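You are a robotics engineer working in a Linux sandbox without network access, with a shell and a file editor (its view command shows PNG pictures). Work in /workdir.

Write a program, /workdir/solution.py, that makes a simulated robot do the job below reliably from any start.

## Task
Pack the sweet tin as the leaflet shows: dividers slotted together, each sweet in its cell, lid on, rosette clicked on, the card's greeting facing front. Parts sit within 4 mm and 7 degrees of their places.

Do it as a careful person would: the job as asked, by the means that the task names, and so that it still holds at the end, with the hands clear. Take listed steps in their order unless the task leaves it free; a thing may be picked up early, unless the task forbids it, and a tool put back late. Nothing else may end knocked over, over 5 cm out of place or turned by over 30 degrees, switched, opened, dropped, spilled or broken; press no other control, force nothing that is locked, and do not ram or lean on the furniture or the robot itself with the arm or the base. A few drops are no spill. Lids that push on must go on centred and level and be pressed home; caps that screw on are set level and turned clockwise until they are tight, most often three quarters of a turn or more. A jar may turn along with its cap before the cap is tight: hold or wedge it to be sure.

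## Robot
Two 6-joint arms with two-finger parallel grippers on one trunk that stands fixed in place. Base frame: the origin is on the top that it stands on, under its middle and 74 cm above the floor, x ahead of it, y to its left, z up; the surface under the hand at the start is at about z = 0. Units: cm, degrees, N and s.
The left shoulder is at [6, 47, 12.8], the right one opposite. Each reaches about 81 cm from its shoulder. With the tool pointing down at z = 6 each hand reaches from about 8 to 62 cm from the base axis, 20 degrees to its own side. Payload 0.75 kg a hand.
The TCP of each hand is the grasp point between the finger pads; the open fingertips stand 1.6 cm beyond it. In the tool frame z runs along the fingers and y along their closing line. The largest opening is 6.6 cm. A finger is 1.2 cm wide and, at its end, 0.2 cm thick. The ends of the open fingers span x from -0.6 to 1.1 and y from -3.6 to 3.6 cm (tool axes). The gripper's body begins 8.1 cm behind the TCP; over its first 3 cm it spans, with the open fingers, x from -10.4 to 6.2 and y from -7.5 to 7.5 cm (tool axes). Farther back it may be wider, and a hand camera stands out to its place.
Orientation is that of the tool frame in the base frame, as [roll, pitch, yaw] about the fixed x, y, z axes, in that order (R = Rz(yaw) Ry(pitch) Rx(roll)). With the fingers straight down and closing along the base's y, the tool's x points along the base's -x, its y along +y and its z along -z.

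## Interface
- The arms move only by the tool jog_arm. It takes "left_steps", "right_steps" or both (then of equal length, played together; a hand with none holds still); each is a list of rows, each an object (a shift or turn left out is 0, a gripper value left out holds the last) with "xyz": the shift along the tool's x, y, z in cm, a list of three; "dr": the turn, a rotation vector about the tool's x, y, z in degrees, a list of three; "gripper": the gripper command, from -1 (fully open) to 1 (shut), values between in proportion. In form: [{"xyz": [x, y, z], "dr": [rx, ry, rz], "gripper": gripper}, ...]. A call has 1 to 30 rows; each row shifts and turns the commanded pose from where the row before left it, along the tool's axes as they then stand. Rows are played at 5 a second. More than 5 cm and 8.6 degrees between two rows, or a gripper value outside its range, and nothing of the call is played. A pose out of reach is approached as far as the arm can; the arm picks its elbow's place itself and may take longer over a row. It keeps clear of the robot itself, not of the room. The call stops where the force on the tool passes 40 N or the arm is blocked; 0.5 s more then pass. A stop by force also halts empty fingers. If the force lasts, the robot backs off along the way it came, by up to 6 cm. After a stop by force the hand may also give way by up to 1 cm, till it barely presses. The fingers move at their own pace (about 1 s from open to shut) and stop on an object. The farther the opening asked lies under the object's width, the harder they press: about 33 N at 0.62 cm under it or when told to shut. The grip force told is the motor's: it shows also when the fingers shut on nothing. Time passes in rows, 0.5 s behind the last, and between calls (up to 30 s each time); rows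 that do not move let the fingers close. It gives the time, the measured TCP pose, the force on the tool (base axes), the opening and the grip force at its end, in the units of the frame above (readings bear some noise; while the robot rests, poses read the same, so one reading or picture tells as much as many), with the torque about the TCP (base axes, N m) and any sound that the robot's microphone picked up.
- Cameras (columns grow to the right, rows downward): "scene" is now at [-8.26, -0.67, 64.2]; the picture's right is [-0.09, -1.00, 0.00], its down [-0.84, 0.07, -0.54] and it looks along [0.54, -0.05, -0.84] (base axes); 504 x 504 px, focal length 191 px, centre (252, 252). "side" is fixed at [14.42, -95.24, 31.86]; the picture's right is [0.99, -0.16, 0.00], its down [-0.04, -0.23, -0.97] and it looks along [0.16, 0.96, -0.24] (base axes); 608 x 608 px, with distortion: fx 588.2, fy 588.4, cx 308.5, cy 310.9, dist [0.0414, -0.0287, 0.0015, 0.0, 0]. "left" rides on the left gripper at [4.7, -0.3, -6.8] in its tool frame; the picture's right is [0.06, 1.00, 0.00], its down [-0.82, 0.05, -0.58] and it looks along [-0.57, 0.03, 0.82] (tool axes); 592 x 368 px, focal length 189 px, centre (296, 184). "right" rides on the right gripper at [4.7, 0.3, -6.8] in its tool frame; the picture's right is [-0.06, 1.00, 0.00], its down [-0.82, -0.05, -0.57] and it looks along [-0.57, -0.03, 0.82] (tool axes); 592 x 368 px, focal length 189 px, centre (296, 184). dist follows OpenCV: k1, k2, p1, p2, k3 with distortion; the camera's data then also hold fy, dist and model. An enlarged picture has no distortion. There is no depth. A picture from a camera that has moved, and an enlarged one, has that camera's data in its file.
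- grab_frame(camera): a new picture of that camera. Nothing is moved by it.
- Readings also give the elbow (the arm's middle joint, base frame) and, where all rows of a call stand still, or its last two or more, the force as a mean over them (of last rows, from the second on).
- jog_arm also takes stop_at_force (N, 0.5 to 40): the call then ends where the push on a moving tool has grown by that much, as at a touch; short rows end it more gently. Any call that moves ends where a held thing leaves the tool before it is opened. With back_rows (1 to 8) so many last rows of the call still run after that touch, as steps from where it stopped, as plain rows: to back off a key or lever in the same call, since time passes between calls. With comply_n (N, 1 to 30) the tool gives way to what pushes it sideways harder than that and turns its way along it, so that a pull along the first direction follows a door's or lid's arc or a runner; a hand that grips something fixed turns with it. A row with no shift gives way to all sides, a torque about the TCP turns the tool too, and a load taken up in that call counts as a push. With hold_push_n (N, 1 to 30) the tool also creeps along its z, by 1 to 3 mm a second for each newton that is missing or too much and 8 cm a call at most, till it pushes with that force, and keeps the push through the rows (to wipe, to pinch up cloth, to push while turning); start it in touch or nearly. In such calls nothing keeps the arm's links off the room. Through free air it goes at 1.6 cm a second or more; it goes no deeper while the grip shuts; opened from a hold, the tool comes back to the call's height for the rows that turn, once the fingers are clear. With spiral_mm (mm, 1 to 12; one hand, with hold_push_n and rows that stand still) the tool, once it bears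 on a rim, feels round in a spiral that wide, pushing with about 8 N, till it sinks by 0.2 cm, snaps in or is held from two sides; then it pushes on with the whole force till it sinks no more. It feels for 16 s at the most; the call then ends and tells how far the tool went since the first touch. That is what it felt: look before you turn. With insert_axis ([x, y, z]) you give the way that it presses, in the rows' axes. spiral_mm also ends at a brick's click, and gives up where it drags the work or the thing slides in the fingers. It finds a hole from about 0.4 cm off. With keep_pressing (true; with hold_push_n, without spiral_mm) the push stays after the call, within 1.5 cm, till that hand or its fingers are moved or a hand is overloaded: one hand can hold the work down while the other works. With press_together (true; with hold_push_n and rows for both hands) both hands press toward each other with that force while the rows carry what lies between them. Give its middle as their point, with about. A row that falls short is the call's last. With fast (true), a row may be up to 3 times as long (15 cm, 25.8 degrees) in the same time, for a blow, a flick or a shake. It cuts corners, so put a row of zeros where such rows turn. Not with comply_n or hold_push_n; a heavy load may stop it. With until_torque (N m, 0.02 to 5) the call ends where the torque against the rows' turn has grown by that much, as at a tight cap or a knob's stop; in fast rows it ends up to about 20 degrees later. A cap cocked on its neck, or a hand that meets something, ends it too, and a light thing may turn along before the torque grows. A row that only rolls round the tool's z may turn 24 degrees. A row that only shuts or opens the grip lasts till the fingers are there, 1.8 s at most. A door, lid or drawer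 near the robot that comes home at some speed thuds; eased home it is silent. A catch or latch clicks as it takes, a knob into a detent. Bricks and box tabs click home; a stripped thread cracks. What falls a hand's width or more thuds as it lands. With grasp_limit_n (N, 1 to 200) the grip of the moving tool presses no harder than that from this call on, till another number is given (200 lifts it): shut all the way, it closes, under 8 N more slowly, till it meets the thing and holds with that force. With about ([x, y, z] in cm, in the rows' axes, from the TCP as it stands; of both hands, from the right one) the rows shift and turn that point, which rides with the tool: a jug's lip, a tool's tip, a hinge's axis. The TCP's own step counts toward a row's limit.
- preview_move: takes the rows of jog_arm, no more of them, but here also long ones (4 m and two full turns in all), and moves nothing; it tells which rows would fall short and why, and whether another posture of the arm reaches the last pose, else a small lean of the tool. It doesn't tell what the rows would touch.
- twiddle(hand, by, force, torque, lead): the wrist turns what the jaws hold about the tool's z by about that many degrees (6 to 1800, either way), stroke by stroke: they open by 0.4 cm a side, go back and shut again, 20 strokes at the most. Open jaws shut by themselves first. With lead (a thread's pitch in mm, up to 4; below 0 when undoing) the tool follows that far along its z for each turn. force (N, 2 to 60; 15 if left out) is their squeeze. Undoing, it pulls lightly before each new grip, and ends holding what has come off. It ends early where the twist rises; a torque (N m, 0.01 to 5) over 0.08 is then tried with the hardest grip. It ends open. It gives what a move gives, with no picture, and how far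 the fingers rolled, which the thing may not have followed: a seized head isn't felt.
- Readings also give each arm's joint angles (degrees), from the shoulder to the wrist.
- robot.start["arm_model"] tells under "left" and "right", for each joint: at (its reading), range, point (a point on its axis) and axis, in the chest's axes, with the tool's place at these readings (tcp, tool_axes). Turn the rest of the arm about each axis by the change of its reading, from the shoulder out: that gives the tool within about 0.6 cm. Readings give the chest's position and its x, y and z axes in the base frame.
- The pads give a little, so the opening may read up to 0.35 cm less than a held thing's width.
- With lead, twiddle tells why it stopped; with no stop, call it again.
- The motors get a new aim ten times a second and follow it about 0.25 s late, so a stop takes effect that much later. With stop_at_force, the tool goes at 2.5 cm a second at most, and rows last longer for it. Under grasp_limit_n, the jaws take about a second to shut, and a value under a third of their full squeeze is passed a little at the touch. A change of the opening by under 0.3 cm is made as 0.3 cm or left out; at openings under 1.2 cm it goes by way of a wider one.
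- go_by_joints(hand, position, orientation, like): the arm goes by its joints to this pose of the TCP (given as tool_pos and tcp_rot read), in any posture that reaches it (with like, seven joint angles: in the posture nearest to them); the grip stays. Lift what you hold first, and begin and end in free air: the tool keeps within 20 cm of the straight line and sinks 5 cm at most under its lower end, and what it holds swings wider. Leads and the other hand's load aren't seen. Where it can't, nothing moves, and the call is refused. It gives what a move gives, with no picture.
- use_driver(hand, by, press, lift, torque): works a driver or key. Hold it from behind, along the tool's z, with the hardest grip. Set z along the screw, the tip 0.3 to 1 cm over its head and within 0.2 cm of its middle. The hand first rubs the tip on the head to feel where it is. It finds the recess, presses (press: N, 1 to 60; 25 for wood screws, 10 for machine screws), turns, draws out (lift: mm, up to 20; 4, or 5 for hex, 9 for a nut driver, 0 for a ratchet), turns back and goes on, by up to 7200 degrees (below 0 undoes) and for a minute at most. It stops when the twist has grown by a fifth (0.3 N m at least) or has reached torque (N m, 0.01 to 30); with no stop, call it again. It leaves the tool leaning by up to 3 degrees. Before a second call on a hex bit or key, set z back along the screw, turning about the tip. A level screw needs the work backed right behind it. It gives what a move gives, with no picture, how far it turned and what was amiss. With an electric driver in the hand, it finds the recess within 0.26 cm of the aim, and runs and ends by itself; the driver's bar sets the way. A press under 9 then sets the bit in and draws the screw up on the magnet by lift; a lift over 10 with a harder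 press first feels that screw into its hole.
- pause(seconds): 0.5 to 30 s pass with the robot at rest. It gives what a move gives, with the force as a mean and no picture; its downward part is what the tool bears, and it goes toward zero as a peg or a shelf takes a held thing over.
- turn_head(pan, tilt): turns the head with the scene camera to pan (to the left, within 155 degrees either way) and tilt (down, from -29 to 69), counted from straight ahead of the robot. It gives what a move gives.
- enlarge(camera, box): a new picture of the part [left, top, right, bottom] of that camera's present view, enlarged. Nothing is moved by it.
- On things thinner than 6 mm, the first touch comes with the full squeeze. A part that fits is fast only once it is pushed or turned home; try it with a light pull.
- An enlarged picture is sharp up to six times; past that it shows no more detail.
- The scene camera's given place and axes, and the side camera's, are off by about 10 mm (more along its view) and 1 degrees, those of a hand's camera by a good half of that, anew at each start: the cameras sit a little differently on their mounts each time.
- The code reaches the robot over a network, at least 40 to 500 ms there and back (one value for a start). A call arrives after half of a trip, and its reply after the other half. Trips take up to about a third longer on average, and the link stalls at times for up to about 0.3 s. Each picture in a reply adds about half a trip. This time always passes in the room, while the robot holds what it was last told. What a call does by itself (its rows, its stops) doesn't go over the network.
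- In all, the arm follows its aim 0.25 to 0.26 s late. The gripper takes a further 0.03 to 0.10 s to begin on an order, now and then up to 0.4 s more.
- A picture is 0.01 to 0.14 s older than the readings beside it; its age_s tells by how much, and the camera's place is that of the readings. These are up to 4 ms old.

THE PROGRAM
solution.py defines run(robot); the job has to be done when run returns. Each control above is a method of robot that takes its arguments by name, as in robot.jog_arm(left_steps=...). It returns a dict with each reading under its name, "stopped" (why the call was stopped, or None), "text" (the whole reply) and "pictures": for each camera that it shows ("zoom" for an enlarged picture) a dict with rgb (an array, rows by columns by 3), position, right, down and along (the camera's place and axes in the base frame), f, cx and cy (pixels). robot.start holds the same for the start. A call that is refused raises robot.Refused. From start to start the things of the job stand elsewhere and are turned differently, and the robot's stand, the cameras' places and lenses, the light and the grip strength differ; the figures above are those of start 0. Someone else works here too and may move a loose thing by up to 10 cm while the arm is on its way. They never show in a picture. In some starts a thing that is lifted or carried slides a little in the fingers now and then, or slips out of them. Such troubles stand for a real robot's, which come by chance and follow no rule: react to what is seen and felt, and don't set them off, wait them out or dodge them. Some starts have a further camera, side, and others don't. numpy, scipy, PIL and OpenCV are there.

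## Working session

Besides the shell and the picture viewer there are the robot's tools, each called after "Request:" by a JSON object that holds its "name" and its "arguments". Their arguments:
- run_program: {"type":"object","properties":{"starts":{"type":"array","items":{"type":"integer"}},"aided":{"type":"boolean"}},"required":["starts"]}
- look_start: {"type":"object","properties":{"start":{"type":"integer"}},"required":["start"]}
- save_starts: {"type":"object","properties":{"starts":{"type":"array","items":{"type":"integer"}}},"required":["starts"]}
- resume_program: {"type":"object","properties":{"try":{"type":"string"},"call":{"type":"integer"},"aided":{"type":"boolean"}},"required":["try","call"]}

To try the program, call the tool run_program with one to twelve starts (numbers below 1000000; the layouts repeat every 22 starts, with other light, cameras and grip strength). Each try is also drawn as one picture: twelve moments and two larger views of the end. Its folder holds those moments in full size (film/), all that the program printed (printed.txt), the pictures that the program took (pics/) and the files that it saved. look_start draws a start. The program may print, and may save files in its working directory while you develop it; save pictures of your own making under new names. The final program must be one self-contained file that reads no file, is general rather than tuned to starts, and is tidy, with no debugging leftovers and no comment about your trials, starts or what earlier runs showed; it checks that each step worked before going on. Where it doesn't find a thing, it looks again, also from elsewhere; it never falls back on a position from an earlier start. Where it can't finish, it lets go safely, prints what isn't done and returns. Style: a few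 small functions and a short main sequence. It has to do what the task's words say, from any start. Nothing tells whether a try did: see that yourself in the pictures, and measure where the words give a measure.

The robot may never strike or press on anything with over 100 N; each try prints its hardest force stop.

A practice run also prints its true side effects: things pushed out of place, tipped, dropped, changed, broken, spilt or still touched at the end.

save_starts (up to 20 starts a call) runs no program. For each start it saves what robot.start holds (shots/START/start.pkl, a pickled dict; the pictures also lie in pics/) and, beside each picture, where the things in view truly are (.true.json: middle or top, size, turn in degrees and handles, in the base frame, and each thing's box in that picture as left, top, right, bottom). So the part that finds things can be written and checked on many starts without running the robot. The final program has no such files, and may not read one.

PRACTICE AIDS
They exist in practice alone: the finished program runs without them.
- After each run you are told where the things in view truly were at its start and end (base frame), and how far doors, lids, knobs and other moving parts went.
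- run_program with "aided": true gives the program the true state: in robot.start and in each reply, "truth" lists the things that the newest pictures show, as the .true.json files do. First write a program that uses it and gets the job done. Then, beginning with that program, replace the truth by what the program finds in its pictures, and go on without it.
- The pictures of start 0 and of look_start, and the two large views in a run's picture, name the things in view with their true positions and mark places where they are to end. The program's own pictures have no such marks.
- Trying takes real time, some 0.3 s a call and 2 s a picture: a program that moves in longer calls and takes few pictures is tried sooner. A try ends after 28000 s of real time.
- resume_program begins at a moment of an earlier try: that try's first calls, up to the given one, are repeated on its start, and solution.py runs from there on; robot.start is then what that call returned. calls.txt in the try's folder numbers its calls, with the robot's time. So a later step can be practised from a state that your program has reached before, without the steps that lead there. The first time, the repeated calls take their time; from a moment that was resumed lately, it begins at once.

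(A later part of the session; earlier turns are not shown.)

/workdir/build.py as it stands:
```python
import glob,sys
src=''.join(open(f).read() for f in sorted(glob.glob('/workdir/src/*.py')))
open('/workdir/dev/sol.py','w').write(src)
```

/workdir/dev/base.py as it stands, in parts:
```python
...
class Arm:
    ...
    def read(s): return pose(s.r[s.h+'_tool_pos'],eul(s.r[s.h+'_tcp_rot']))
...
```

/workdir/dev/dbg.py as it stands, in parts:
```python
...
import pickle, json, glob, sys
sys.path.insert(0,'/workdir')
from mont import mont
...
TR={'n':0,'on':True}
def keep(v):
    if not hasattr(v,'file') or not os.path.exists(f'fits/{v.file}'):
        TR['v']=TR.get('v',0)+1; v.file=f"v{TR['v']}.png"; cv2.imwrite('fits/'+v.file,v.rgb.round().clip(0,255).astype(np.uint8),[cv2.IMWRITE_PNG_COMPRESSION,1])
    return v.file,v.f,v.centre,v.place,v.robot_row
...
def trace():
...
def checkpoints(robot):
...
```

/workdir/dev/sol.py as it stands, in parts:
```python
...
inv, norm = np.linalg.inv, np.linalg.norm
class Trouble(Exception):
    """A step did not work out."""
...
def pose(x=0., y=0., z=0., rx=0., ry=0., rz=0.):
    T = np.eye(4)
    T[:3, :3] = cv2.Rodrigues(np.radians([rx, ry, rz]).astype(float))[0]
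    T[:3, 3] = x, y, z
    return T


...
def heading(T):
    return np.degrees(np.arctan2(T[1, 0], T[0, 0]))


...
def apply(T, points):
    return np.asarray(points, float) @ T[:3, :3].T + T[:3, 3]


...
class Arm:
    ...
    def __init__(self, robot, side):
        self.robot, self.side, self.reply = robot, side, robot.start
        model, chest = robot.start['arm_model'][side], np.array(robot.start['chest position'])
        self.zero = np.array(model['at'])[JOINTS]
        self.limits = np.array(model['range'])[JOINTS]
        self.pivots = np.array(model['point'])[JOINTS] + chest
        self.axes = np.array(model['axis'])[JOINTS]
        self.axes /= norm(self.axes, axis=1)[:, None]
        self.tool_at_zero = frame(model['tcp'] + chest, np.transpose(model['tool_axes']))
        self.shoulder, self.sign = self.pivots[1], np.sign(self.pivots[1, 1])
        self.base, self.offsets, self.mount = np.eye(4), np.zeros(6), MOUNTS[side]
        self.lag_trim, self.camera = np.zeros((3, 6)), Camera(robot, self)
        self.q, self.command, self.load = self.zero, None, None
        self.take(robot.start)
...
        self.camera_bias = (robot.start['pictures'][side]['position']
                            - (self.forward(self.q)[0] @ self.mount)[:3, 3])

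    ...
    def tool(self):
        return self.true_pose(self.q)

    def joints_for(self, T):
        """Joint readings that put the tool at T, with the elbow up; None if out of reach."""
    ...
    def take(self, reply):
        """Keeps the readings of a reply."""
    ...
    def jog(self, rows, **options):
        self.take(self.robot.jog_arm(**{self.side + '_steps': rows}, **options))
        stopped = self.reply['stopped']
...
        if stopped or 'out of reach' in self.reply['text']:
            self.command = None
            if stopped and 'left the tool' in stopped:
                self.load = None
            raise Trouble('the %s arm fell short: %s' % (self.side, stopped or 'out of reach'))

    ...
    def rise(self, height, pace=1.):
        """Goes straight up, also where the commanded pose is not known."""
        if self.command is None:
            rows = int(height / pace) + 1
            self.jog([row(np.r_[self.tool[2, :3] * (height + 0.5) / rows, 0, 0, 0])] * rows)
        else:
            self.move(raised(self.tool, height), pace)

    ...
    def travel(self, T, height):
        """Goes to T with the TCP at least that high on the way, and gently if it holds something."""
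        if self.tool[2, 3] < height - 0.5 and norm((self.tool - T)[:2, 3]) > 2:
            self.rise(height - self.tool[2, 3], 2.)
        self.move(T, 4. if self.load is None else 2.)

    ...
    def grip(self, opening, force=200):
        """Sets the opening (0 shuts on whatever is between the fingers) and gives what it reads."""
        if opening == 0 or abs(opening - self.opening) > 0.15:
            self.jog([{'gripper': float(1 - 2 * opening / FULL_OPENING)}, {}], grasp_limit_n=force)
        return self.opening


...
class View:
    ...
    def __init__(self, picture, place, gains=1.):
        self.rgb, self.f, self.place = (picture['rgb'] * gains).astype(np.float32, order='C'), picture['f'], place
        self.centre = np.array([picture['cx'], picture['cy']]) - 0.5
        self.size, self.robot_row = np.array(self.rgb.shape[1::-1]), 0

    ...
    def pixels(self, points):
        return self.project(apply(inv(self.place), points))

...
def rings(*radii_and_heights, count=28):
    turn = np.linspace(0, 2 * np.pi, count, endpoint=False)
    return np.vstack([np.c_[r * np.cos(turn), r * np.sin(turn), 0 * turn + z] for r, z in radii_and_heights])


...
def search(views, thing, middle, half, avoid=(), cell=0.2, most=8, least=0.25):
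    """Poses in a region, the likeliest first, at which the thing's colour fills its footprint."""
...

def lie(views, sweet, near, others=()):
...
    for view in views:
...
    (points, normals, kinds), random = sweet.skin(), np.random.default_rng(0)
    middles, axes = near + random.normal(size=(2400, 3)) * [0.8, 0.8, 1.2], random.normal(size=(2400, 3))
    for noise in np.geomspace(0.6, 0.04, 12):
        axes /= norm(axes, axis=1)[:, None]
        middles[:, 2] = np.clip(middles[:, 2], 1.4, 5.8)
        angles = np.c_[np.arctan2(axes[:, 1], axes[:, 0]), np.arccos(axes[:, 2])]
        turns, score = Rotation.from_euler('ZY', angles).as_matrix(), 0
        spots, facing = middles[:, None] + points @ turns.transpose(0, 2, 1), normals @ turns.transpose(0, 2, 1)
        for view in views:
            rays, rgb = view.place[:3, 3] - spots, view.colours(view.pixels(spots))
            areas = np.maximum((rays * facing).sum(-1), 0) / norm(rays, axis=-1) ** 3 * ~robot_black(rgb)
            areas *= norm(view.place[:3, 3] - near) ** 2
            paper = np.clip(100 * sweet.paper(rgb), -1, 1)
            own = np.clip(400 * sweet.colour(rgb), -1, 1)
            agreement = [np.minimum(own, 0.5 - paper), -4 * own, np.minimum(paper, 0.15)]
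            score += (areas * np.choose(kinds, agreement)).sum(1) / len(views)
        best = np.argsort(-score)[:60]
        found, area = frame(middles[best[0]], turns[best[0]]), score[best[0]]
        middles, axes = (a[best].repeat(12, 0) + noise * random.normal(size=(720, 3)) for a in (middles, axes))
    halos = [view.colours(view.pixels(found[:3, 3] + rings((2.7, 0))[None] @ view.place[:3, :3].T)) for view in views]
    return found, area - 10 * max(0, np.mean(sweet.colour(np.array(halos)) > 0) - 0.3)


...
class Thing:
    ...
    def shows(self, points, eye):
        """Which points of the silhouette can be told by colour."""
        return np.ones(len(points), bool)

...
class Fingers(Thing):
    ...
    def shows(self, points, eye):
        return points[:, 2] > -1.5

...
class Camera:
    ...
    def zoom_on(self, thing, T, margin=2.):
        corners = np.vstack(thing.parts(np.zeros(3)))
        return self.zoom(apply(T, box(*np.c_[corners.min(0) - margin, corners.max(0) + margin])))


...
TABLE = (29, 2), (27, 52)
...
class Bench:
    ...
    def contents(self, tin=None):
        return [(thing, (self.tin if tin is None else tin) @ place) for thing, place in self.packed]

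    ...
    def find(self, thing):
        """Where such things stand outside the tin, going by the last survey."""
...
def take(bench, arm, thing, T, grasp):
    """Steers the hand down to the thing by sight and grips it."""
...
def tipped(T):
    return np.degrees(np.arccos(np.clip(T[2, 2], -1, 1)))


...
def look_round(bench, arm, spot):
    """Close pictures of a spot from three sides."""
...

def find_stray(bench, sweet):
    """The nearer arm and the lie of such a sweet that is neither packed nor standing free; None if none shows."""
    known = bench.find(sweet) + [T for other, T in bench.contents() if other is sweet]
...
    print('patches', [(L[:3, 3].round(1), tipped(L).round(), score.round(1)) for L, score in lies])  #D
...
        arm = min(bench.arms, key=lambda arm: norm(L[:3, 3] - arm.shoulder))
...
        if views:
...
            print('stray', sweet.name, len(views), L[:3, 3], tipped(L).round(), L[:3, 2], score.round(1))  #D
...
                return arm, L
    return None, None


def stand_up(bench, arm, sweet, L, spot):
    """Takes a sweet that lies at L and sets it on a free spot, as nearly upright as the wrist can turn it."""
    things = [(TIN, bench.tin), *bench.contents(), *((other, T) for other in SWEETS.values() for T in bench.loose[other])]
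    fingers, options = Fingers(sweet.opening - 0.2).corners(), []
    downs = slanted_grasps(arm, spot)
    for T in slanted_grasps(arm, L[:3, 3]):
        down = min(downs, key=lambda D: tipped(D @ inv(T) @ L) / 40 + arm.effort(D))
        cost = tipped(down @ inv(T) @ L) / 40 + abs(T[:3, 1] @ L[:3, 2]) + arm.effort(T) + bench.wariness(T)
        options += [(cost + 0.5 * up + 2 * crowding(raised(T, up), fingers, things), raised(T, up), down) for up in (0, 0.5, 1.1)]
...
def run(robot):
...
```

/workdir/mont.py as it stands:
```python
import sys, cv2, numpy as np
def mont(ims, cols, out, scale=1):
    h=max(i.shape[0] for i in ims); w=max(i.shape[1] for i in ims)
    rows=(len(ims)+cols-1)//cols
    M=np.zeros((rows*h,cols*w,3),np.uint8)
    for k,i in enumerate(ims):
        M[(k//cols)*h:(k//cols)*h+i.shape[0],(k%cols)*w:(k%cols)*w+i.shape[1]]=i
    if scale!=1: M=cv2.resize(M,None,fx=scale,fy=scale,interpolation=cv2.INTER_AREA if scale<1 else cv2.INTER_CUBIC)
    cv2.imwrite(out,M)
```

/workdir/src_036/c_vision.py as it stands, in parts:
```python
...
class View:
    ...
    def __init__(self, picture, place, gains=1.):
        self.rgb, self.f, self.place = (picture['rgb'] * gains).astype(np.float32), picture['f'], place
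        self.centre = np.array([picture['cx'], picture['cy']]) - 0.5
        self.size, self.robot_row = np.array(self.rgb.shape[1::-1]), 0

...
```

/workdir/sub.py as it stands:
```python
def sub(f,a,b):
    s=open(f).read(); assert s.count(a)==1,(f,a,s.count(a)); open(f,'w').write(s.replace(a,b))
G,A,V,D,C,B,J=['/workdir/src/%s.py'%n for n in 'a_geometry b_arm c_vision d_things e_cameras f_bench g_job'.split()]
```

```bash
cd /workdir && cat > /tmp/e.py <<'E'
import sys; sys.path.insert(0,'/workdir')
from sub import *
S='/workdir/src/fb_strays.py'
sub(V,'''def lie(views, sweet, near, others=()):
    """How a sweet lies whose middle is about at near and clear of other sweets' middles: the pose of that
    middle, with z along the sweet's axis, and the area (cm2) by which its colours agree with the pictures."""
''','''def lie(views, sweet, near, others=()):
    """How a sweet lies whose middle is about at near: the pose of that middle, with z along the sweet's axis,
    and the area (cm2) by which its colours agree with the pictures. Such sweets at other poses are blotted out."""
    for view in views:
        for T in others:
            corners = view.pixels(apply(T, rings((1.9, 0.8), (1.9, sweet.height + 0.1))))
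            cv2.fillConvexPoly(view.rgb, cv2.convexHull(corners.astype(np.int32)), (0, 0, 0))
''')
sub(V,"""        turns = Rotation.from_euler('ZY', angles).as_matrix()
        score = sum(10 * np.minimum(norm(middles - other, axis=1) - 2.8, 0) for other in others)
""","""        turns, score = Rotation.from_euler('ZY', angles).as_matrix(), 0
""")
sub(V,"(picture['rgb'] * gains).astype(np.float32)","(picture['rgb'] * gains).astype(np.float32, order='C')")
s=open(S).read(); i=s.index('def find_stray'); j=s.index('def stand_up')
open(S,'w').write(s[:i]+'''def find_stray(bench, sweet):
    """The nearer arm and the lie of such a sweet that is neither packed nor standing free; None if none shows."""
    known = bench.find(sweet) + [T for other, T in bench.contents() if other is sweet]
    last = max(bench.arms, key=lambda arm: arm.last_held[0]).last_held[1]
    patches = search(bench.views, sweet, *TABLE, [(T, (4, 4)) for T in known], most=12, least=0.05)
    patches = [T for T in patches if T[0, 3] < max(45, last[0] + 6)][:7]
    lies = [lie([bench.scene.zoom_on(sweet, T)], sweet, apply(T, [0, 0, 2.5]), known) for T in patches]
    print('patches', [(L[:3, 3].round(1), tipped(L).round(), score.round(1)) for L, score in lies])  #D
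    for L, score in sorted(lies, key=lambda entry: 0.15 * norm(entry[0][:2, 3] - last[:2]) - entry[1])[:3]:
        arm = min(bench.arms, key=lambda arm: norm(L[:3, 3] - arm.shoulder))
        views = look_round(bench, arm, L[:3, 3]) if score > 1 else []
        if views:
            L, score = lie(views, sweet, L[:3, 3], known)
            print('stray', sweet.name, len(views), L[:3, 3], tipped(L).round(), L[:3, 2], score.round(1))  #D
            if score > 3.5:
                return arm, L
    return None, None


'''+s[j:])
sub(A,"""        stopped = self.reply['stopped']
""","""        stopped = self.reply['stopped']
        if self.load is not None:
            self.last_held = self.reply['time'], self.tool[:3, 3]
""")
sub(A,"""        self.take(robot.start)
""","""        self.take(robot.start)
        self.last_held = 0., self.tool[:3, 3]
""")
E
python /tmp/e.py; python build.py
cat > dev/exp.py <<'E'
from dbg import *
import re
def inject(robot,p):
    rng=np.random.default_rng(int(abs(robot.start['left_tool_pos'][0]*1000+robot.start['right_tool_pos'][1]*100))+len(robot.start['text']))
    carry=sol.carry; done=set()
    def new(bench,errand):
        arm=errand.arm; k=len(bench.packed)
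        if not isinstance(errand.thing,Sweet) or k in done or rng.random()>p:
            done.add(k); return carry(bench,errand)
        done.add(k); arm.rise(2.,.7)
        for _ in range(50):
            xy=apply(bench.tin,[rng.uniform(-11,11),rng.uniform(-8,8),0]) if rng.random()<.65 else errand.source[:3,3]+rng.uniform(.1,.7)*((bench.tin@errand.goal)[:3,3]-errand.source[:3,3])
            T=pose(xy[0],xy[1],6.3,rz=heading(arm.tool@pose(rz=90))-90)@pose(ry=rng.uniform(-25,20),rx=rng.uniform(-10,10))@pose(rz=90-heading(arm.tool@pose(rz=90)))@pose(*-(arm.tool@arm.load)[:3,3])@arm.tool
            if arm.joints_for(T) is not None: break
        arm.travel(T,10); print('INJECT drop',errand.thing.name,xy.round(1))
        arm.load=None; arm.grip(5.)
        raise Trouble('injected drop')
    sol.carry=new
def keep_lies():
    lie=sol.lie; n=[0]
    def new(views,sweet,near,others=()):
        os.makedirs('fits',exist_ok=True); K=[keep(v) for v in views]; r=lie(views,sweet,near,others)
        if len(views)>1 or r[1]>1:
            TR['n']+=1; pickle.dump((K,sweet.name,r[0],near,0,list(others),r[1]),open(f"fits/{TR['n']}.pkl",'wb')); print(f"  #{TR['n']} lie {len(views)} {r[1]:.1f}")
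        return r
    sol.lie=new
def main(robot):
    trace(); checkpoints(robot); keep_lies(); inject(robot,.6)
    sol.run(robot)
    print('\n'*400)
E
sed -i 's/for a in bench.arms: a.load=getattr(a,.load.,None); a.command=None/for a in bench.arms: a.load=getattr(a,"load",None); a.command=None; a.last_held=getattr(a,"last_held",(0,np.zeros(3)))/' dev/dbg.py
cat > /tmp/t.py <<'E'
import sys,time,re; sys.path.insert(0,'dev')
from dbg import *
import pyflakes.api
E
python -m pyflakes dev/sol.py 2>&1 | head; sed -n '/^def slanted/,/^# ---.*getting ready/p' dev/sol.py | tail -62; df -h /workdir | tail -1; du -sh runs
```

```text
python3.13: No module named pyflakes
        views = look_round(bench, arm, L[:3, 3]) if score > 1 else []
        if views:
            L, score = lie(views, sweet, L[:3, 3], known)
            print('stray', sweet.name, len(views), L[:3, 3], tipped(L).round(), L[:3, 2], score.round(1))  #D
            if score > 3.5:
                return arm, L
    return None, None


def stand_up(bench, arm, sweet, L, spot):
    """Takes a sweet that lies at L and sets it on a free spot, as nearly upright as the wrist can turn it."""
    things = [(TIN, bench.tin), *bench.contents(), *((other, T) for other in SWEETS.values() for T in bench.loose[other])]
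    fingers, options = Fingers(sweet.opening - 0.2).corners(), []
    downs = slanted_grasps(arm, spot)
    for T in slanted_grasps(arm, L[:3, 3]):
        down = min(downs, key=lambda D: tipped(D @ inv(T) @ L) / 40 + arm.effort(D))
        cost = tipped(down @ inv(T) @ L) / 40 + abs(T[:3, 1] @ L[:3, 2]) + arm.effort(T) + bench.wariness(T)
        options += [(cost + 0.5 * up + 2 * crowding(raised(T, up), fingers, things), raised(T, up), down) for up in (0, 0.5, 1.1)]
    arm.grip(sweet.opening - 0.2)
    for cost, T, down in sorted(options, key=lambda option: option[0])[:12]:
        if arm.reaches(raised(T, 6), T, raised(T, 6), raised(down, 6), down):
            break
    else:
        raise Trouble('no hand can get at the tumbled %s' % sweet.name)
    print('stand up', round(cost, 2), twist(pose(ry=180) @ T)[3:], apply(T, PADS) - L[:3, 3], tipped(down @ inv(T) @ L).round(), spot)  #D
    bench.tried.append(T)
    arm.move(raised(T, 9.5 - T[2, 3] + 1))
    arm.move(raised(T, 3.5), 2., 0.15)
    arm.move(T, 0.7, 0.2)
    try:
        if arm.grip(0, sweet.squeeze) < 2.8:
            raise Trouble('the fingers did not close on the tumbled %s' % sweet.name)
        arm.load = centred(sweet, inv(arm.tool) @ L)
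        print('took stray', arm.opening, twist(inv(T) @ arm.tool))  #D
        down = raised(down, 0.15 - apply(down @ arm.load, sweet.skin()[0])[:, 2].min())
        arm.rise(10 - arm.tool[2, 3], 1.)
        arm.move(raised(down, 10 - down[2, 3]), 2.)
        arm.move(down, 1., 0.2)
    finally:
        let_go(arm, 1.2)


def recover(bench, sweet):
    """Looks for such a sweet that has gone astray, and stands it up if need be; False if none shows."""
    for other in SWEETS.values():
        bench.find(other)
    taken = np.vstack([bench.clutter(), apply(bench.tin, box(np.arange(-11.3, 12), np.arange(-8.5, 9), [0]))])
    arm, L = find_stray(bench, sweet)
    if L is None:
        return False
    if tipped(L) < 18 and L[2, 3] < 3.6:
        T = pose(*L[:2, 3], TIN.floor if bench.holds(L) else TRAY)
        bench.loose[sweet].append(T)
        return True
    spots = box([32, 35, 38], np.arange(-9, 16, 1.5), [sweet.middle])
    room = np.minimum(norm(spots[:, None, :2] - taken[:, :2], axis=-1).min(1), 7)
    stand_up(bench, arm, sweet, L, spots[np.argmax(room - 0.1 * norm(spots - arm.shoulder, axis=1))])
    bench.survey()
    return True


# ---------------------------------------------------------------- getting ready
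/dev/vda        252G  6.9G   75G   9% /
5.0G	runs
```

Request:
{"name": "run_program", "arguments": {"starts": [46,47,57,62]}}

```text
start 46: the program ran to its end; ended at 2090 s after 1316 calls; force stops 0; side effects: none; picture: runs/037_start46/film.png
truly, at the start (base frame, cm): sweet tin middle [43.6, -5.3, 2.3], turned -90.0 degrees; long divider middle [47.8, 25.5, 1.6], turned -90.0 degrees; long divider middle [51.3, 25.5, 1.6], turned -90.0 degrees; short divider middle [25.3, -28.0, 1.6], turned -90.0 degrees; short divider middle [28.7, -28.0, 1.6], turned -90.0 degrees; short divider middle [32.1, -28.0, 1.6], turned -90.0 degrees; carrot barfi middle [33.3, 38.2, 2.1], turned 66.0 degrees; pista peda middle [14.8, 17.6, 1.7], turned -32.0 degrees; coconut laddoo middle [26.8, 15.0, 2.1], turned 98.0 degrees; carrot barfi middle [20.3, 31.1, 1.7], turned -178.0 degrees; besan laddoo middle [26.1, 31.1, 2.1], turned 99.0 degrees; carrot barfi middle [40.8, 36.0, 2.1], turned 51.0 degrees; besan laddoo middle [33.8, 29.0, 2.1], turned 145.0 degrees; pista peda middle [33.8, 22.0, 2.1], turned -121.0 degrees; coconut laddoo middle [33.8, 15.0, 2.1], turned 4.0 degrees; besan laddoo middle [40.8, 29.0, 2.1], turned 98.0 degrees
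truly, at the end (base frame, cm): sweet tin middle [21.1, -1.9, 2.3], turned -90.0 degrees; long divider middle [23.8, -1.8, 1.8], turned -90.0 degrees; long divider middle [18.3, -2.0, 1.8], turned -90.0 degrees; short divider middle [21.0, 3.6, 1.8], turned -177.0 degrees; short divider middle [21.1, -7.4, 1.8], turned -178.0 degrees; short divider middle [21.0, -1.8, 1.8], turned -178.0 degrees; carrot barfi middle [26.6, -10.2, 2.3], turned -81.0 degrees; pista peda middle [26.5, 0.9, 2.3], turned 12.0 degrees; coconut laddoo middle [26.8, 15.0, 2.1], turned 99.0 degrees; carrot barfi middle [21.0, 0.7, 2.3], turned 79.0 degrees; besan laddoo middle [20.9, -4.7, 2.3], turned 83.0 degrees; carrot barfi middle [26.5, 6.4, 2.3], turned -70.0 degrees; besan laddoo middle [15.5, 0.9, 2.3], turned 150.0 degrees; pista peda middle [15.7, 6.6, 2.4], turned -63.0 degrees; coconut laddoo middle [33.8, 15.0, 2.1], turned 4.0 degrees; besan laddoo middle [21.0, 6.4, 2.3], turned 67.0 degrees
. ]
  #896 scene besan laddoo q0.58 n50 [ 29.4  -41.71   0.11  -0.  ]
  #897 scene coconut laddoo q0.98 n54 [40.48 15.82  0.28 -0.  ]
  #898 scene coconut laddoo q1.00 n62 [33.57 15.96  0.17  0.  ]
  #899 scene coconut laddoo q0.99 n74 [26.62 16.1   0.12 -0.  ]
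  #904 scene coconut laddoo q0.54 n50 [ 24.43 -41.06   0.52   0.  ]
  #907 lie 1 1.5
patches [(array([15.6,  7.7,  1.8]), np.float64(91.0), np.float64(1.5)), (array([ 43.9, -33.6,   1.4]), np.float64(47.0), np.float64(-3.2)), (array([ 44.6, -51.2,   2.5]), np.float64(35.0), np.float64(0.1)), (array([43.2, 48.8,  3.3]), np.float64(35.0), np.float64(0.1)), (array([ 35.2, -22.3,   1.4]), np.float64(35.0), np.float64(-3.2)), (array([ 34.5, -27.6,   1.4]), np.float64(37.0), np.float64(-3.6)), (array([ 35. , -22.2,   1.5]), np.float64(32.0), np.float64(-3.3))]
  #908 lie 3 3.3
stray pista peda 3 [15.33  7.73  2.46] 94.0 [ 0.89 -0.45 -0.07] 3.3
TROUBLE no pista peda is to be seen
  #909 tin q0.76 w0.57 n716 d [-0.13  0.57  0.    0.   -0.    2.57]
tin [ 20.48  -0.8    0.    -0.    -0.   -90.43] berth [ 20.   -0.8   0.    0.    0.  -90. ]
  #937 scene coconut laddoo q0.98 n54 [40.49 15.82  0.28 -0.  ]
  #938 scene coconut laddoo q1.00 n62 [33.56 15.96  0.19  0.  ]
  #939 scene coconut laddoo q0.99 n74 [26.64 16.1   0.09 -0.  ]
  #944 scene coconut laddoo q0.51 n51 [ 24.42 -41.05   0.51   0.  ]
  #947 lie 1 1.5
patches [(array([15.7,  7.8,  1.5]), np.float64(90.0), np.float64(1.5)), (array([ 43.9, -33.6,   1.4]), np.float64(45.0), np.float64(-3.5)), (array([42.8, 48.3,  4.1]), np.float64(36.0), np.float64(0.1)), (array([ 43.6, -50.3,   3.8]), np.float64(39.0), np.float64(0.0)), (array([ 34.4, -28.6,   1.4]), np.float64(33.0), np.float64(-3.8)), (array([ 34.9, -22.5,   1.4]), np.float64(42.0), np.float64(-3.2)), (array([ 34.8, -22.5,   1.5]), np.float64(33.0), np.float64(-3.3))]
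  #948 lie 3 3.1
stray pista peda 3 [15.37  7.68  2.45] 91.0 [ 0.87 -0.49 -0.02] 3.1
TROUBLE no pista peda is to be seen
Not done, as no pista peda is to be seen: pista peda, coconut laddoo, coconut laddoo, coconut laddoo, lid, rosette, card

start 47: the program ran to its end; ended at 976 s after 660 calls; force stops 0; side effects: none; picture: runs/037_start47/film.png
truly, at the start (base frame, cm): sweet tin middle [40.2, 1.3, 2.3], turned 3.0 degrees; long divider middle [47.8, 30.5, 1.6], turned -90.0 degrees; long divider middle [51.3, 30.5, 1.6], turned -90.0 degrees; short divider middle [25.3, -23.0, 1.6], turned -90.0 degrees; short divider middle [28.7, -23.0, 1.6], turned -90.0 degrees; short divider middle [32.1, -23.0, 1.6], turned -90.0 degrees; carrot barfi middle [33.7, 39.1, 2.1], turned 152.0 degrees; pista peda middle [18.9, 41.8, 1.7], turned -71.0 degrees; coconut laddoo middle [26.8, 20.0, 2.1], turned 98.0 degrees; carrot barfi middle [12.7, 32.5, 1.7], turned -79.0 degrees; besan laddoo middle [19.0, 35.2, 1.7], turned 119.0 degrees; carrot barfi middle [40.8, 41.0, 2.1], turned 51.0 degrees; besan laddoo middle [32.8, 25.6, 2.1], turned 0.0 degrees; pista peda middle [16.8, 25.3, 1.7], turned 147.0 degrees; coconut laddoo middle [33.8, 20.0, 2.1], turned 4.0 degrees; besan laddoo middle [40.8, 34.0, 2.1], turned 98.0 degrees
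truly, at the end (base frame, cm): sweet tin middle [23.3, 2.1, 2.3], turned 1.0 degrees; long divider middle [23.3, 4.8, 1.8], turned 1.0 degrees; long divider middle [23.5, -0.7, 1.8], turned 1.0 degrees; short divider middle [18.4, 2.1, 3.7], turned -53.0 degrees; short divider middle [28.9, 2.2, 1.8], turned -88.0 degrees; short divider middle [23.4, 2.1, 1.8], turned -88.0 degrees; carrot barfi middle [15.5, 6.8, 2.3], turned -176.0 degrees; pista peda middle [18.9, 41.8, 1.7], turned -71.0 degrees; coconut laddoo middle [26.8, 20.0, 2.1], turned 98.0 degrees; carrot barfi middle [12.7, 32.5, 1.7], turned -79.0 degrees; besan laddoo middle [19.0, 35.2, 1.7], turned 119.0 degrees; carrot barfi middle [40.8, 41.0, 2.1], turned 51.0 degrees; besan laddoo middle [32.8, 25.6, 2.1], turned 0.0 degrees; pista peda middle [16.8, 25.3, 1.7], turned 147.0 degrees; coconut laddoo middle [33.8, 20.0, 2.1], turned 4.0 degrees; besan laddoo middle [40.8, 34.0, 2.1], turned 98.0 degrees
70 tin q0.77 w0.65 n846 d [ 0.6   0.1   0.   -0.01 -0.   -1.82]
tin [21.69  2.53  0.    0.    0.    1.18] berth [22.   1.6  0.   0.   0.   0. ]
  #471 tin q0.63 w0.57 n320 d [ 0.04  0.02 -0.17 -0.5   0.01  0.34]
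  #472 carrot barfi q0.42 w0.35 n163 d [ 0.9  -0.01  0.03  0.   -0.    0.  ]
inspect carrot barfi 0.42 [0.35 0.43] [ 0.9  -0.01  0.03  0.   -0.    0.  ]
  #473 scene carrot barfi q1.00 n45 [39.17 41.61  0.3  -0.  ]
  #474 scene carrot barfi q1.00 n25 [10.94 32.89  0.26 -0.  ]
  #480 scene carrot barfi q1.00 n45 [39.17 41.61  0.31 -0.  ]
  #481 scene carrot barfi q1.00 n25 [10.94 32.89  0.25 -0.  ]
  #487 scene besan laddoo q0.95 n42 [39.14 34.55  0.41  0.  ]
  #488 scene besan laddoo q1.00 n43 [17.28 35.7   0.22 -0.  ]
  #489 scene besan laddoo q0.98 n59 [31.15 26.11  0.43  0.  ]
  #494 scene besan laddoo q0.95 n42 [39.15 34.56  0.39  0.  ]
  #496 scene besan laddoo q0.98 n58 [31.18 26.13  0.38  0.  ]
  #497 scene pista peda q1.00 n54 [39.1  27.52  0.37 -0.  ]
  #498 scene pista peda q1.00 n44 [17.21 42.3   0.08 -0.  ]
  #499 scene pista peda q0.96 n23 [15.03 25.74  0.27 -0.  ]
  #507 scene coconut laddoo q1.00 n57 [41.14 18.1   0.39  0.  ]
  #508 scene coconut laddoo q0.96 n84 [32.36 20.63  0.12 -0.  ]
  #509 scene coconut laddoo q0.99 n83 [25.35 20.64  0.12 -0.  ]
  #510 scene coconut laddoo q0.55 n51 [ 23.83 -36.46   0.46   0.  ]
patches [(array([ 44.6, -49.8,   2.5]), np.float64(32.0), np.float64(0.2)), (array([45.1, 50.7,  2.8]), np.float64(27.0), np.float64(0.2)), (array([39.4, 41.8,  1.8]), np.float64(65.0), np.float64(0.0)), (array([11.1, 44.1,  2. ]), np.float64(169.0), np.float64(0.0)), (array([  6.8, -37.3,   3.8]), np.float64(16.0), np.float64(0.0)), (array([ 7.4, 38.6,  5.7]), np.float64(120.0), np.float64(0.0)), (array([ 3.7, 36.9,  5.8]), np.float64(92.0), np.float64(0.0))]
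TROUBLE a carrot barfi has gone astray
Not done, as a carrot barfi has gone astray: carrot barfi, carrot barfi, carrot barfi, besan laddoo, besan laddoo, besan laddoo, pista peda, pista peda, pista peda, coconut laddoo, coconut laddoo, coconut laddoo, lid, rosette, card

start 57: the program ran to its end; ended at 1603 s after 1168 calls; force stops 0; side effects: none; picture: runs/037_start57/film.png
truly, at the start (base frame, cm): sweet tin middle [43.0, 5.7, 2.3], turned -92.0 degrees; long divider middle [47.8, 35.5, 1.6], turned -90.0 degrees; long divider middle [51.3, 35.5, 1.6], turned -90.0 degrees; short divider middle [25.3, -18.0, 1.6], turned -90.0 degrees; short divider middle [28.7, -18.0, 1.6], turned -90.0 degrees; short divider middle [32.1, -18.0, 1.6], turned -90.0 degrees; carrot barfi middle [14.9, 32.0, 1.7], turned 157.0 degrees; pista peda middle [26.8, 32.0, 2.1], turned 4.0 degrees; coconut laddoo middle [26.8, 25.0, 2.1], turned 98.0 degrees; carrot barfi middle [18.9, 50.2, 1.7], turned 128.0 degrees; besan laddoo middle [26.8, 39.0, 2.1], turned -43.0 degrees; carrot barfi middle [40.8, 46.0, 2.1], turned 51.0 degrees; besan laddoo middle [33.3, 44.9, 2.1], turned -155.0 degrees; pista peda middle [33.8, 32.0, 2.1], turned -121.0 degrees; coconut laddoo middle [33.8, 25.0, 2.1], turned 4.0 degrees; besan laddoo middle [40.8, 39.0, 2.1], turned 98.0 degrees
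truly, at the end (base frame, cm): sweet tin middle [21.1, 3.8, 2.3], turned -88.0 degrees; long divider middle [23.8, 3.8, 1.8], turned -88.0 degrees; long divider middle [18.4, 3.7, 1.8], turned -88.0 degrees; short divider middle [21.0, 9.3, 1.8], turned -178.0 degrees; short divider middle [21.3, -1.7, 1.8], turned -178.0 degrees; short divider middle [21.1, 3.8, 1.8], turned -178.0 degrees; carrot barfi middle [26.8, -4.2, 2.3], turned -7.0 degrees; pista peda middle [21.5, -4.6, 2.3], turned -10.0 degrees; coconut laddoo middle [26.9, 25.0, 2.1], turned 98.0 degrees; carrot barfi middle [21.0, 6.6, 2.3], turned 68.0 degrees; besan laddoo middle [15.5, 6.4, 2.3], turned -63.0 degrees; carrot barfi middle [26.3, 12.2, 2.3], turned -83.0 degrees; besan laddoo middle [21.2, 1.0, 2.3], turned 161.0 degrees; pista peda middle [26.4, 6.8, 2.3], turned -120.0 degrees; coconut laddoo middle [33.8, 25.0, 2.1], turned 4.0 degrees; besan laddoo middle [20.8, 12.2, 2.3], turned 54.0 degrees
0.] 0.8
TROUBLE no pista peda is to be seen
  #561 tin q0.86 w0.77 n688 d [-0.38  0.66  0.   -0.01  0.02  0.86]
tin [ 19.66   3.38   0.     0.     0.   -89.14] berth [ 20.    2.6   0.    0.    0.  -90. ]
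  #592 scene coconut laddoo q1.00 n63 [25.79 24.38  0.3  -0.  ]
  #593 scene coconut laddoo q1.00 n65 [32.76 24.31  0.13  0.  ]
  #594 scene coconut laddoo q1.00 n65 [39.64 24.14  0.25 -0.  ]
  #602 lie 1 3.8
patches [(array([13.9, -4.8,  2.5]), np.float64(112.0), np.float64(3.8)), (array([ 43.1, -24.9,   1.4]), np.float64(39.0), np.float64(-3.4)), (array([ 44.4, -49.2,   2.9]), np.float64(26.0), np.float64(0.3)), (array([44.6, 49.8,  1.5]), np.float64(22.0), np.float64(0.3)), (array([ 33.7, -16.7,   1.4]), np.float64(37.0), np.float64(-3.6)), (array([ 33.6, -18. ,   1.4]), np.float64(30.0), np.float64(-3.5)), (array([ 33.4, -34.1,   1.8]), np.float64(46.0), np.float64(-3.4))]
  #603 lie 3 0.9
stray pista peda 3 [13.42 -4.74  2.55] 93.0 [-1.    0.   -0.05] 0.9
TROUBLE no pista peda is to be seen
  #604 tin q0.86 w0.78 n681 d [-0.38  0.66 -0.01  0.01 -0.01  0.86]
tin [ 19.66   3.38   0.     0.     0.   -89.14] berth [ 20.    2.6   0.    0.    0.  -90. ]
  #636 scene coconut laddoo q1.00 n65 [39.62 24.13  0.28 -0.  ]
  #637 scene coconut laddoo q1.00 n63 [25.84 24.42  0.22 -0.  ]
  #638 scene coconut laddoo q1.00 n65 [32.72 24.29  0.2   0.  ]
  #646 lie 1 3.8
patches [(array([14.2, -4.9,  1.5]), np.float64(109.0), np.float64(3.8)), (array([ 43. , -24.9,   1.5]), np.float64(43.0), np.float64(-3.4)), (array([44.7, 50. ,  1.4]), np.float64(28.0), np.float64(0.2)), (array([ 43.4, -48.5,   3.6]), np.float64(26.0), np.float64(0.1)), (array([ 32.6, -15.3,   1.4]), np.float64(40.0), np.float64(-3.6)), (array([ 33.6, -34.5,   1.5]), np.float64(45.0), np.float64(-3.4)), (array([ 33.7, -16.5,   1.4]), np.float64(33.0), np.float64(-3.4))]
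  #647 lie 3 0.9
stray pista peda 3 [13.19 -4.64  2.63] 87.0 [-1.   -0.01  0.05] 0.9
TROUBLE no pista peda is to be seen
Not done, as no pista peda is to be seen: pista peda, coconut laddoo, coconut laddoo, coconut laddoo, lid, rosette, card

start 62: the program ran to its end; ended at 1385 s after 863 calls; force stops 0; side effects: none; picture: runs/037_start62/film.png
truly, at the start (base frame, cm): sweet tin middle [42.4, 1.3, 2.3], turned -90.0 degrees; long divider middle [38.5, 39.8, 1.6], turned 0.0 degrees; long divider middle [38.5, 43.3, 1.6], turned 0.0 degrees; short divider middle [25.3, -23.0, 1.6], turned -90.0 degrees; short divider middle [28.7, -23.0, 1.6], turned -90.0 degrees; short divider middle [32.1, -23.0, 1.6], turned -90.0 degrees; carrot barfi middle [11.6, 32.8, 1.7], turned 26.0 degrees; pista peda middle [19.2, 40.1, 1.7], turned -85.0 degrees; coconut laddoo middle [49.0, 18.8, 2.1], turned -172.0 degrees; carrot barfi middle [28.0, 25.8, 2.1], turned -78.0 degrees; besan laddoo middle [19.3, 24.2, 1.7], turned -109.0 degrees; carrot barfi middle [28.0, 32.8, 2.1], turned 141.0 degrees; besan laddoo middle [35.3, 21.3, 2.1], turned 52.0 degrees; pista peda middle [42.0, 25.8, 2.1], turned -31.0 degrees; coconut laddoo middle [49.0, 25.8, 2.1], turned 94.0 degrees; besan laddoo middle [35.0, 32.8, 2.1], turned -172.0 degrees
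truly, at the end (base frame, cm): sweet tin middle [21.9, -0.6, 2.3], turned -89.0 degrees; long divider middle [19.1, -0.7, 1.8], turned -90.0 degrees; long divider middle [24.6, -0.7, 1.8], turned -89.0 degrees; short divider middle [21.9, 4.9, 1.8], turned -180.0 degrees; short divider middle [21.9, -6.2, 1.8], turned -180.0 degrees; short divider middle [21.9, -0.8, 1.8], turned -179.0 degrees; carrot barfi middle [27.4, -8.8, 2.3], turned -124.0 degrees; pista peda middle [19.2, 40.1, 1.7], turned -85.0 degrees; coconut laddoo middle [49.0, 18.8, 2.1], turned -172.0 degrees; carrot barfi middle [27.1, 27.3, 2.2], turned 60.0 degrees; besan laddoo middle [19.3, 24.2, 1.7], turned -109.0 degrees; carrot barfi middle [27.2, 7.8, 2.3], turned 37.0 degrees; besan laddoo middle [35.3, 21.3, 2.1], turned 52.0 degrees; pista peda middle [42.0, 25.8, 2.1], turned -31.0 degrees; coconut laddoo middle [49.0, 25.8, 2.1], turned 94.0 degrees; besan laddoo middle [35.0, 32.8, 2.1], turned -172.0 degrees
49.7,  1.7]), np.float64(27.0), np.float64(0.4)), (array([ 9.9, 44. ,  3.1]), np.float64(124.0), np.float64(0.0)), (array([ 10.6, -40.6,   2.5]), np.float64(34.0), np.float64(0.0)), (array([  6.4, -36.2,   5.7]), np.float64(73.0), np.float64(0.0)), (array([ 5.9, 39.2,  5.1]), np.float64(32.0), np.float64(0.0))]
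  #587 lie 3 2.6
stray carrot barfi 3 [25.12 28.44  2.16] 89.0 [-0.82  0.58  0.02] 2.6
TROUBLE no carrot barfi is to be seen
  #588 tin q0.82 w0.66 n770 d [ 0.07  0.61  0.   -0.   -0.   -2.39]
tin [ 20.22   0.26   0.     0.     0.   -89.39] berth [ 20.    0.2   0.    0.    0.  -90. ]
  #599 scene besan laddoo q0.95 n43 [33.18 33.61  0.44  0.  ]
  #600 scene besan laddoo q0.97 n80 [33.43 22.09  0.56 -0.  ]
  #601 scene besan laddoo q1.00 n55 [17.42 24.96  0.2  -0.  ]
  #606 scene besan laddoo q0.97 n80 [33.48 22.11  0.5  -0.  ]
  #609 scene pista peda q0.93 n58 [40.37 26.74  0.14 -0.  ]
  #610 scene pista peda q0.94 n47 [17.4  40.86  0.07 -0.  ]
  #611 scene pista peda q1.00 n44 [40.25 33.68  0.25 -0.  ]
  #619 scene coconut laddoo q1.00 n28 [47.29 26.7   0.32  0.  ]
  #620 scene coconut laddoo q0.98 n49 [47.47 19.74  0.18  0.  ]
  #621 scene coconut laddoo q1.00 n24 [48.46 33.36  0.4  -0.  ]
  #627 scene coconut laddoo q0.51 n51 [ 23.91 -36.1    0.46  -0.  ]
  #629 lie 1 2.9
patches [(array([25.8, 28.6,  1.6]), np.float64(91.0), np.float64(2.9)), (array([ 45.1, -49.8,   2.6]), np.float64(27.0), np.float64(0.2)), (array([44.2, 48.2,  3.5]), np.float64(25.0), np.float64(0.3)), (array([25.9,  2.4,  1.6]), np.float64(141.0), np.float64(0.6)), (array([11.2, 43.8,  3. ]), np.float64(34.0), np.float64(0.0)), (array([  9.3, -40.3,   3.9]), np.float64(104.0), np.float64(0.0)), (array([  5.7, -35.8,   4.7]), np.float64(57.0), np.float64(0.0))]
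  #630 lie 3 2.8
stray carrot barfi 3 [25.19 28.49  2.17] 90.0 [-0.8   0.6   0.01] 2.8
TROUBLE no carrot barfi is to be seen
Not done, as no carrot barfi is to be seen: carrot barfi, besan laddoo, besan laddoo, besan laddoo, pista peda, pista peda, pista peda, coconut laddoo, coconut laddoo, coconut laddoo, lid, rosette, card
```

```bash
cd /workdir; sed -i "s/print('patches', \[(L\[:3, 3\].round(1), tipped(L).round(), score.round(1)) for L, score in lies\])/print('patches', *['%s %d %.1f;' % (L[:3, 3].round(1), tipped(L), score) for L, score in lies if score > 0.5])/" src/fb_strays.py; for s in 46 47 57 62; do echo == $s; grep -h 'INJECT\|^stray\|^stand up\|^took stray\|TROUBLE\|^STATE\|lie 3' runs/037_start$s/printed.txt | cut -c1-130 | sed 's/ call.*//' | tr '\n' '|' | sed 's/STATE //g; s/TROUBLE injected drop|//g' | cut -c1-2300; echo; done
```

```text
== 46
TROUBLE the tin is not to be seen|TROUBLE the tin is not to be seen|s0|s1|s2|s3|s4|s5|INJECT drop carrot barfi [28.5 18.3  0.5]|s6|INJECT drop carrot barfi [22.5 14.8  0.4]|  #240 lie 3 10.6|stray carrot barfi 3 [23.19 14.03  2.81] 26.0 [0.44 0.03 0.9 ] 10.6|stand up 0.7 [  3.67  27.84 -14.7 ] [0.  0.  0.5] 5.0 [38.    4.5   1.75]|took stray 3.66 [-0.14 -0.01  0.06 -0.17 -0.12 -0.17]|s7|INJECT drop carrot barfi [22.7 -0.8  0. ]|  #339 lie 3 10.6|stray carrot barfi 3 [22.33 -0.61  4.84] 3.0 [-0.02 -0.05  1.  ] 10.6|stand up 0.09 [  9.81  12.79 -74.55] [0. 0. 0.] 3.0 [38.   -9.    1.75]|took stray 3.66 [ 0.03  0.06 -0.06 -0.04  0.3  -0.03]|s8|TROUBLE the left arm fell short: stopped in row 6 (left hand): the held thing left the tool; the commanded pose is now the measure|s9|TROUBLE the left arm fell short: stopped in row 7 (left hand): the held thing left the tool; the commanded pose is now the measure|s10|INJECT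 drop besan laddoo [31.7 27.   0.5]|s11|s12|INJECT drop pista peda [12.6  5.6  0. ]|  #585 lie 3 3.2|stray pista peda 3 [15.27  7.73  2.49] 95.0 [ 0.88 -0.48 -0.08] 3.2|TROUBLE the pista peda is not where it was|  #629 lie 3 3.2|stray pista peda 3 [15.34  7.69  2.44] 93.0 [ 0.89 -0.44 -0.04] 3.2|s13|  #671 lie 3 3.1|stray pista peda 3 [15.37  7.75  2.5 ] 93.0 [ 0.88 -0.47 -0.05] 3.1|TROUBLE no pista peda is to be seen|  #709 lie 3 3.0|stray pista peda 3 [15.25  7.72  2.49] 96.0 [ 0.86 -0.5  -0.11] 3.0|TROUBLE no pista peda is to be seen|  #749 lie 3 3.4|stray pista peda 3 [15.32  7.74  2.5 ] 93.0 [ 0.89 -0.45 -0.06] 3.4|TROUBLE no pista peda is to be seen|  #787 lie 3 3.1|stray pista peda 3 [15.31  7.79  2.52] 96.0 [ 0.89 -0.45 -0.1 ] 3.1|TROUBLE no pista peda is to be seen|  #827 lie 3 3.2|stray pista peda 3 [15.3   7.79  2.53] 94.0 [ 0.88 -0.48 -0.07] 3.2|TROUBLE no pista peda is to be seen|  #868 lie 3 3.2|stray pista peda 3 [15.42  7.72  2.56] 91.0 [ 0.89 -0.45 -0.03] 3.2|TROUBLE no pista peda is to be seen|  #908 lie 3 3.3|stray pista peda 3 [15.33  7.73  2.46] 94.0 [ 0.89 -0.45 -0.07] 3.3|TROUBLE no pista peda is to be seen|  #948 lie 3 3.1|stray pista peda 3 [15.37  7.68  2.45] 91.0 [ 0.87 -0.49 -0.02] 3.1|TROUBLE no pista peda is to be seen|

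== 47
s0|s1|s2|s3|s4|s5|INJECT drop carrot barfi [17.9  9.1  0. ]|  #179 lie 3 6.4|stray carrot barfi 3 [17.88  8.86  2.5 ] 8.0 [-0.13  0.06  0.99] 6.4|TROUBLE the fingers did not close on the carrot barfi|  #229 lie 3 7.0|stray carrot barfi 3 [18.11  8.8   2.52] 14.0 [-0.23  0.1   0.97] 7.0|TROUBLE a carrot barfi has gone astray|TROUBLE a carrot barfi has gone astray|TROUBLE a carrot barfi has gone astray|TROUBLE a carrot barfi has gone astray|TROUBLE a carrot barfi has gone astray|TROUBLE a carrot barfi has gone astray|

== 57
s0|s1|s2|s3|s4|s5|s6|s7|s8|s9|s10|INJECT drop besan laddoo [21.1 24.9  0.5]|  #246 lie 3 10.0|stray besan laddoo 3 [22.47 25.07  2.87] 32.0 [ 0.53 -0.04  0.85] 10.0|stand up 0.27 [ 0. 15.  0.] [0. 0. 0.] 4.0 [38.   12.    1.75]|took stray 3.64 [-0.03 -0.01  0.1   0.18 -0.12  0.03]|s11|s12|INJECT drop pista peda [30.  13.6  0.5]|s13|INJECT drop pista peda [18.2 -5.9  0. ]|  #390 lie 3 0.5|stray pista peda 3 [13.37 -4.69  2.62] 90.0 [-1.    0.08  0.01] 0.5|TROUBLE no pista peda is to be seen|  #433 lie 3 0.9|stray pista peda 3 [13.5  -4.68  2.64] 96.0 [-0.99 -0.   -0.1 ] 0.9|TROUBLE no pista peda is to be seen|  #475 lie 3 0.8|stray pista peda 3 [13.36 -4.76  2.63] 90.0 [-1.    0.01  0.  ] 0.8|TROUBLE no pista peda is to be seen|  #517 lie 3 1.0|stray pista peda 3 [13.32 -4.66  2.57] 91.0 [-1.    0.   -0.01] 1.0|TROUBLE no pista peda is to be seen|  #560 lie 3 0.8|stray pista peda 3 [13.36 -4.72  2.58] 90.0 [-1. -0. -0.] 0.8|TROUBLE no pista peda is to be seen|  #603 lie 3 0.9|stray pista peda 3 [13.42 -4.74  2.55] 93.0 [-1.    0.   -0.05] 0.9|TROUBLE no pista peda is to be seen|  #647 lie 3 0.9|stray pista peda 3 [13.19 -4.64  2.63] 87.0 [-1.   -0.01  0.05] 0.9|TROUBLE no pista peda is to be seen|

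== 62
s0|s1|s2|s3|s4|s5|INJECT drop carrot barfi [26.2 23.8  0.4]|  #181 lie 3 2.9|stray carrot barfi 3 [25.19 28.44  2.19] 91.0 [-0.82  0.57 -0.02] 2.9|  #182 lie 3 3.0|stray carrot barfi 3 [25.16 28.43  2.21] 91.0 [-0.82  0.57 -0.01] 3.0|s6|  #232 lie 3 2.5|stray carrot barfi 3 [25.14 28.44  2.18] 89.0 [-0.8   0.6   0.01] 2.5|INJECT drop carrot barfi [15.  20.1  0.4]|  #280 lie 3 2.8|stray carrot barfi 3 [25.17 28.43  2.18] 89.0 [-0.8   0.6   0.02] 2.8|s7|  #329 lie 3 3.0|stray carrot barfi 3 [25.21 28.44  2.16] 91.0 [-0.82  0.58 -0.01] 3.0|TROUBLE no carrot barfi is to be seen|  #372 lie 3 2.9|stray carrot barfi 3 [25.21 28.42  2.16] 92.0 [-0.82  0.57 -0.03] 2.9|TROUBLE no carrot barfi is to be seen|  #415 lie 3 2.8|stray carrot barfi 3 [25.16 28.47  2.21] 90.0 [-0.82  0.58 -0.  ] 2.8|TROUBLE no carrot barfi is to be seen|  #458 lie 3 2.7|stray carrot barfi 3 [25.15 28.44  2.18] 92.0 [-0.83  0.56 -0.03] 2.7|TROUBLE no carrot barfi is to be seen|  #501 lie 3 3.0|stray carrot barfi 3 [25.21 28.46  2.24] 91.0 [-0.83  0.56 -0.01] 3.0|TROUBLE no carrot barfi is to be seen|  #544 lie 3 2.6|stray carrot barfi 3 [25.22 28.43  2.16] 93.0 [-0.82  0.57 -0.05] 2.6|TROUBLE no carrot barfi is to be seen|  #587 lie 3 2.6|stray carrot barfi 3 [25.12 28.44  2.16] 89.0 [-0.82  0.58  0.02] 2.6|TROUBLE no carrot barfi is to be seen|  #630 lie 3 2.8|stray carrot barfi 3 [25.19 28.49  2.17] 90.0 [-0.8   0.6   0.01] 2.8|TROUBLE no carrot barfi is to be seen|
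```

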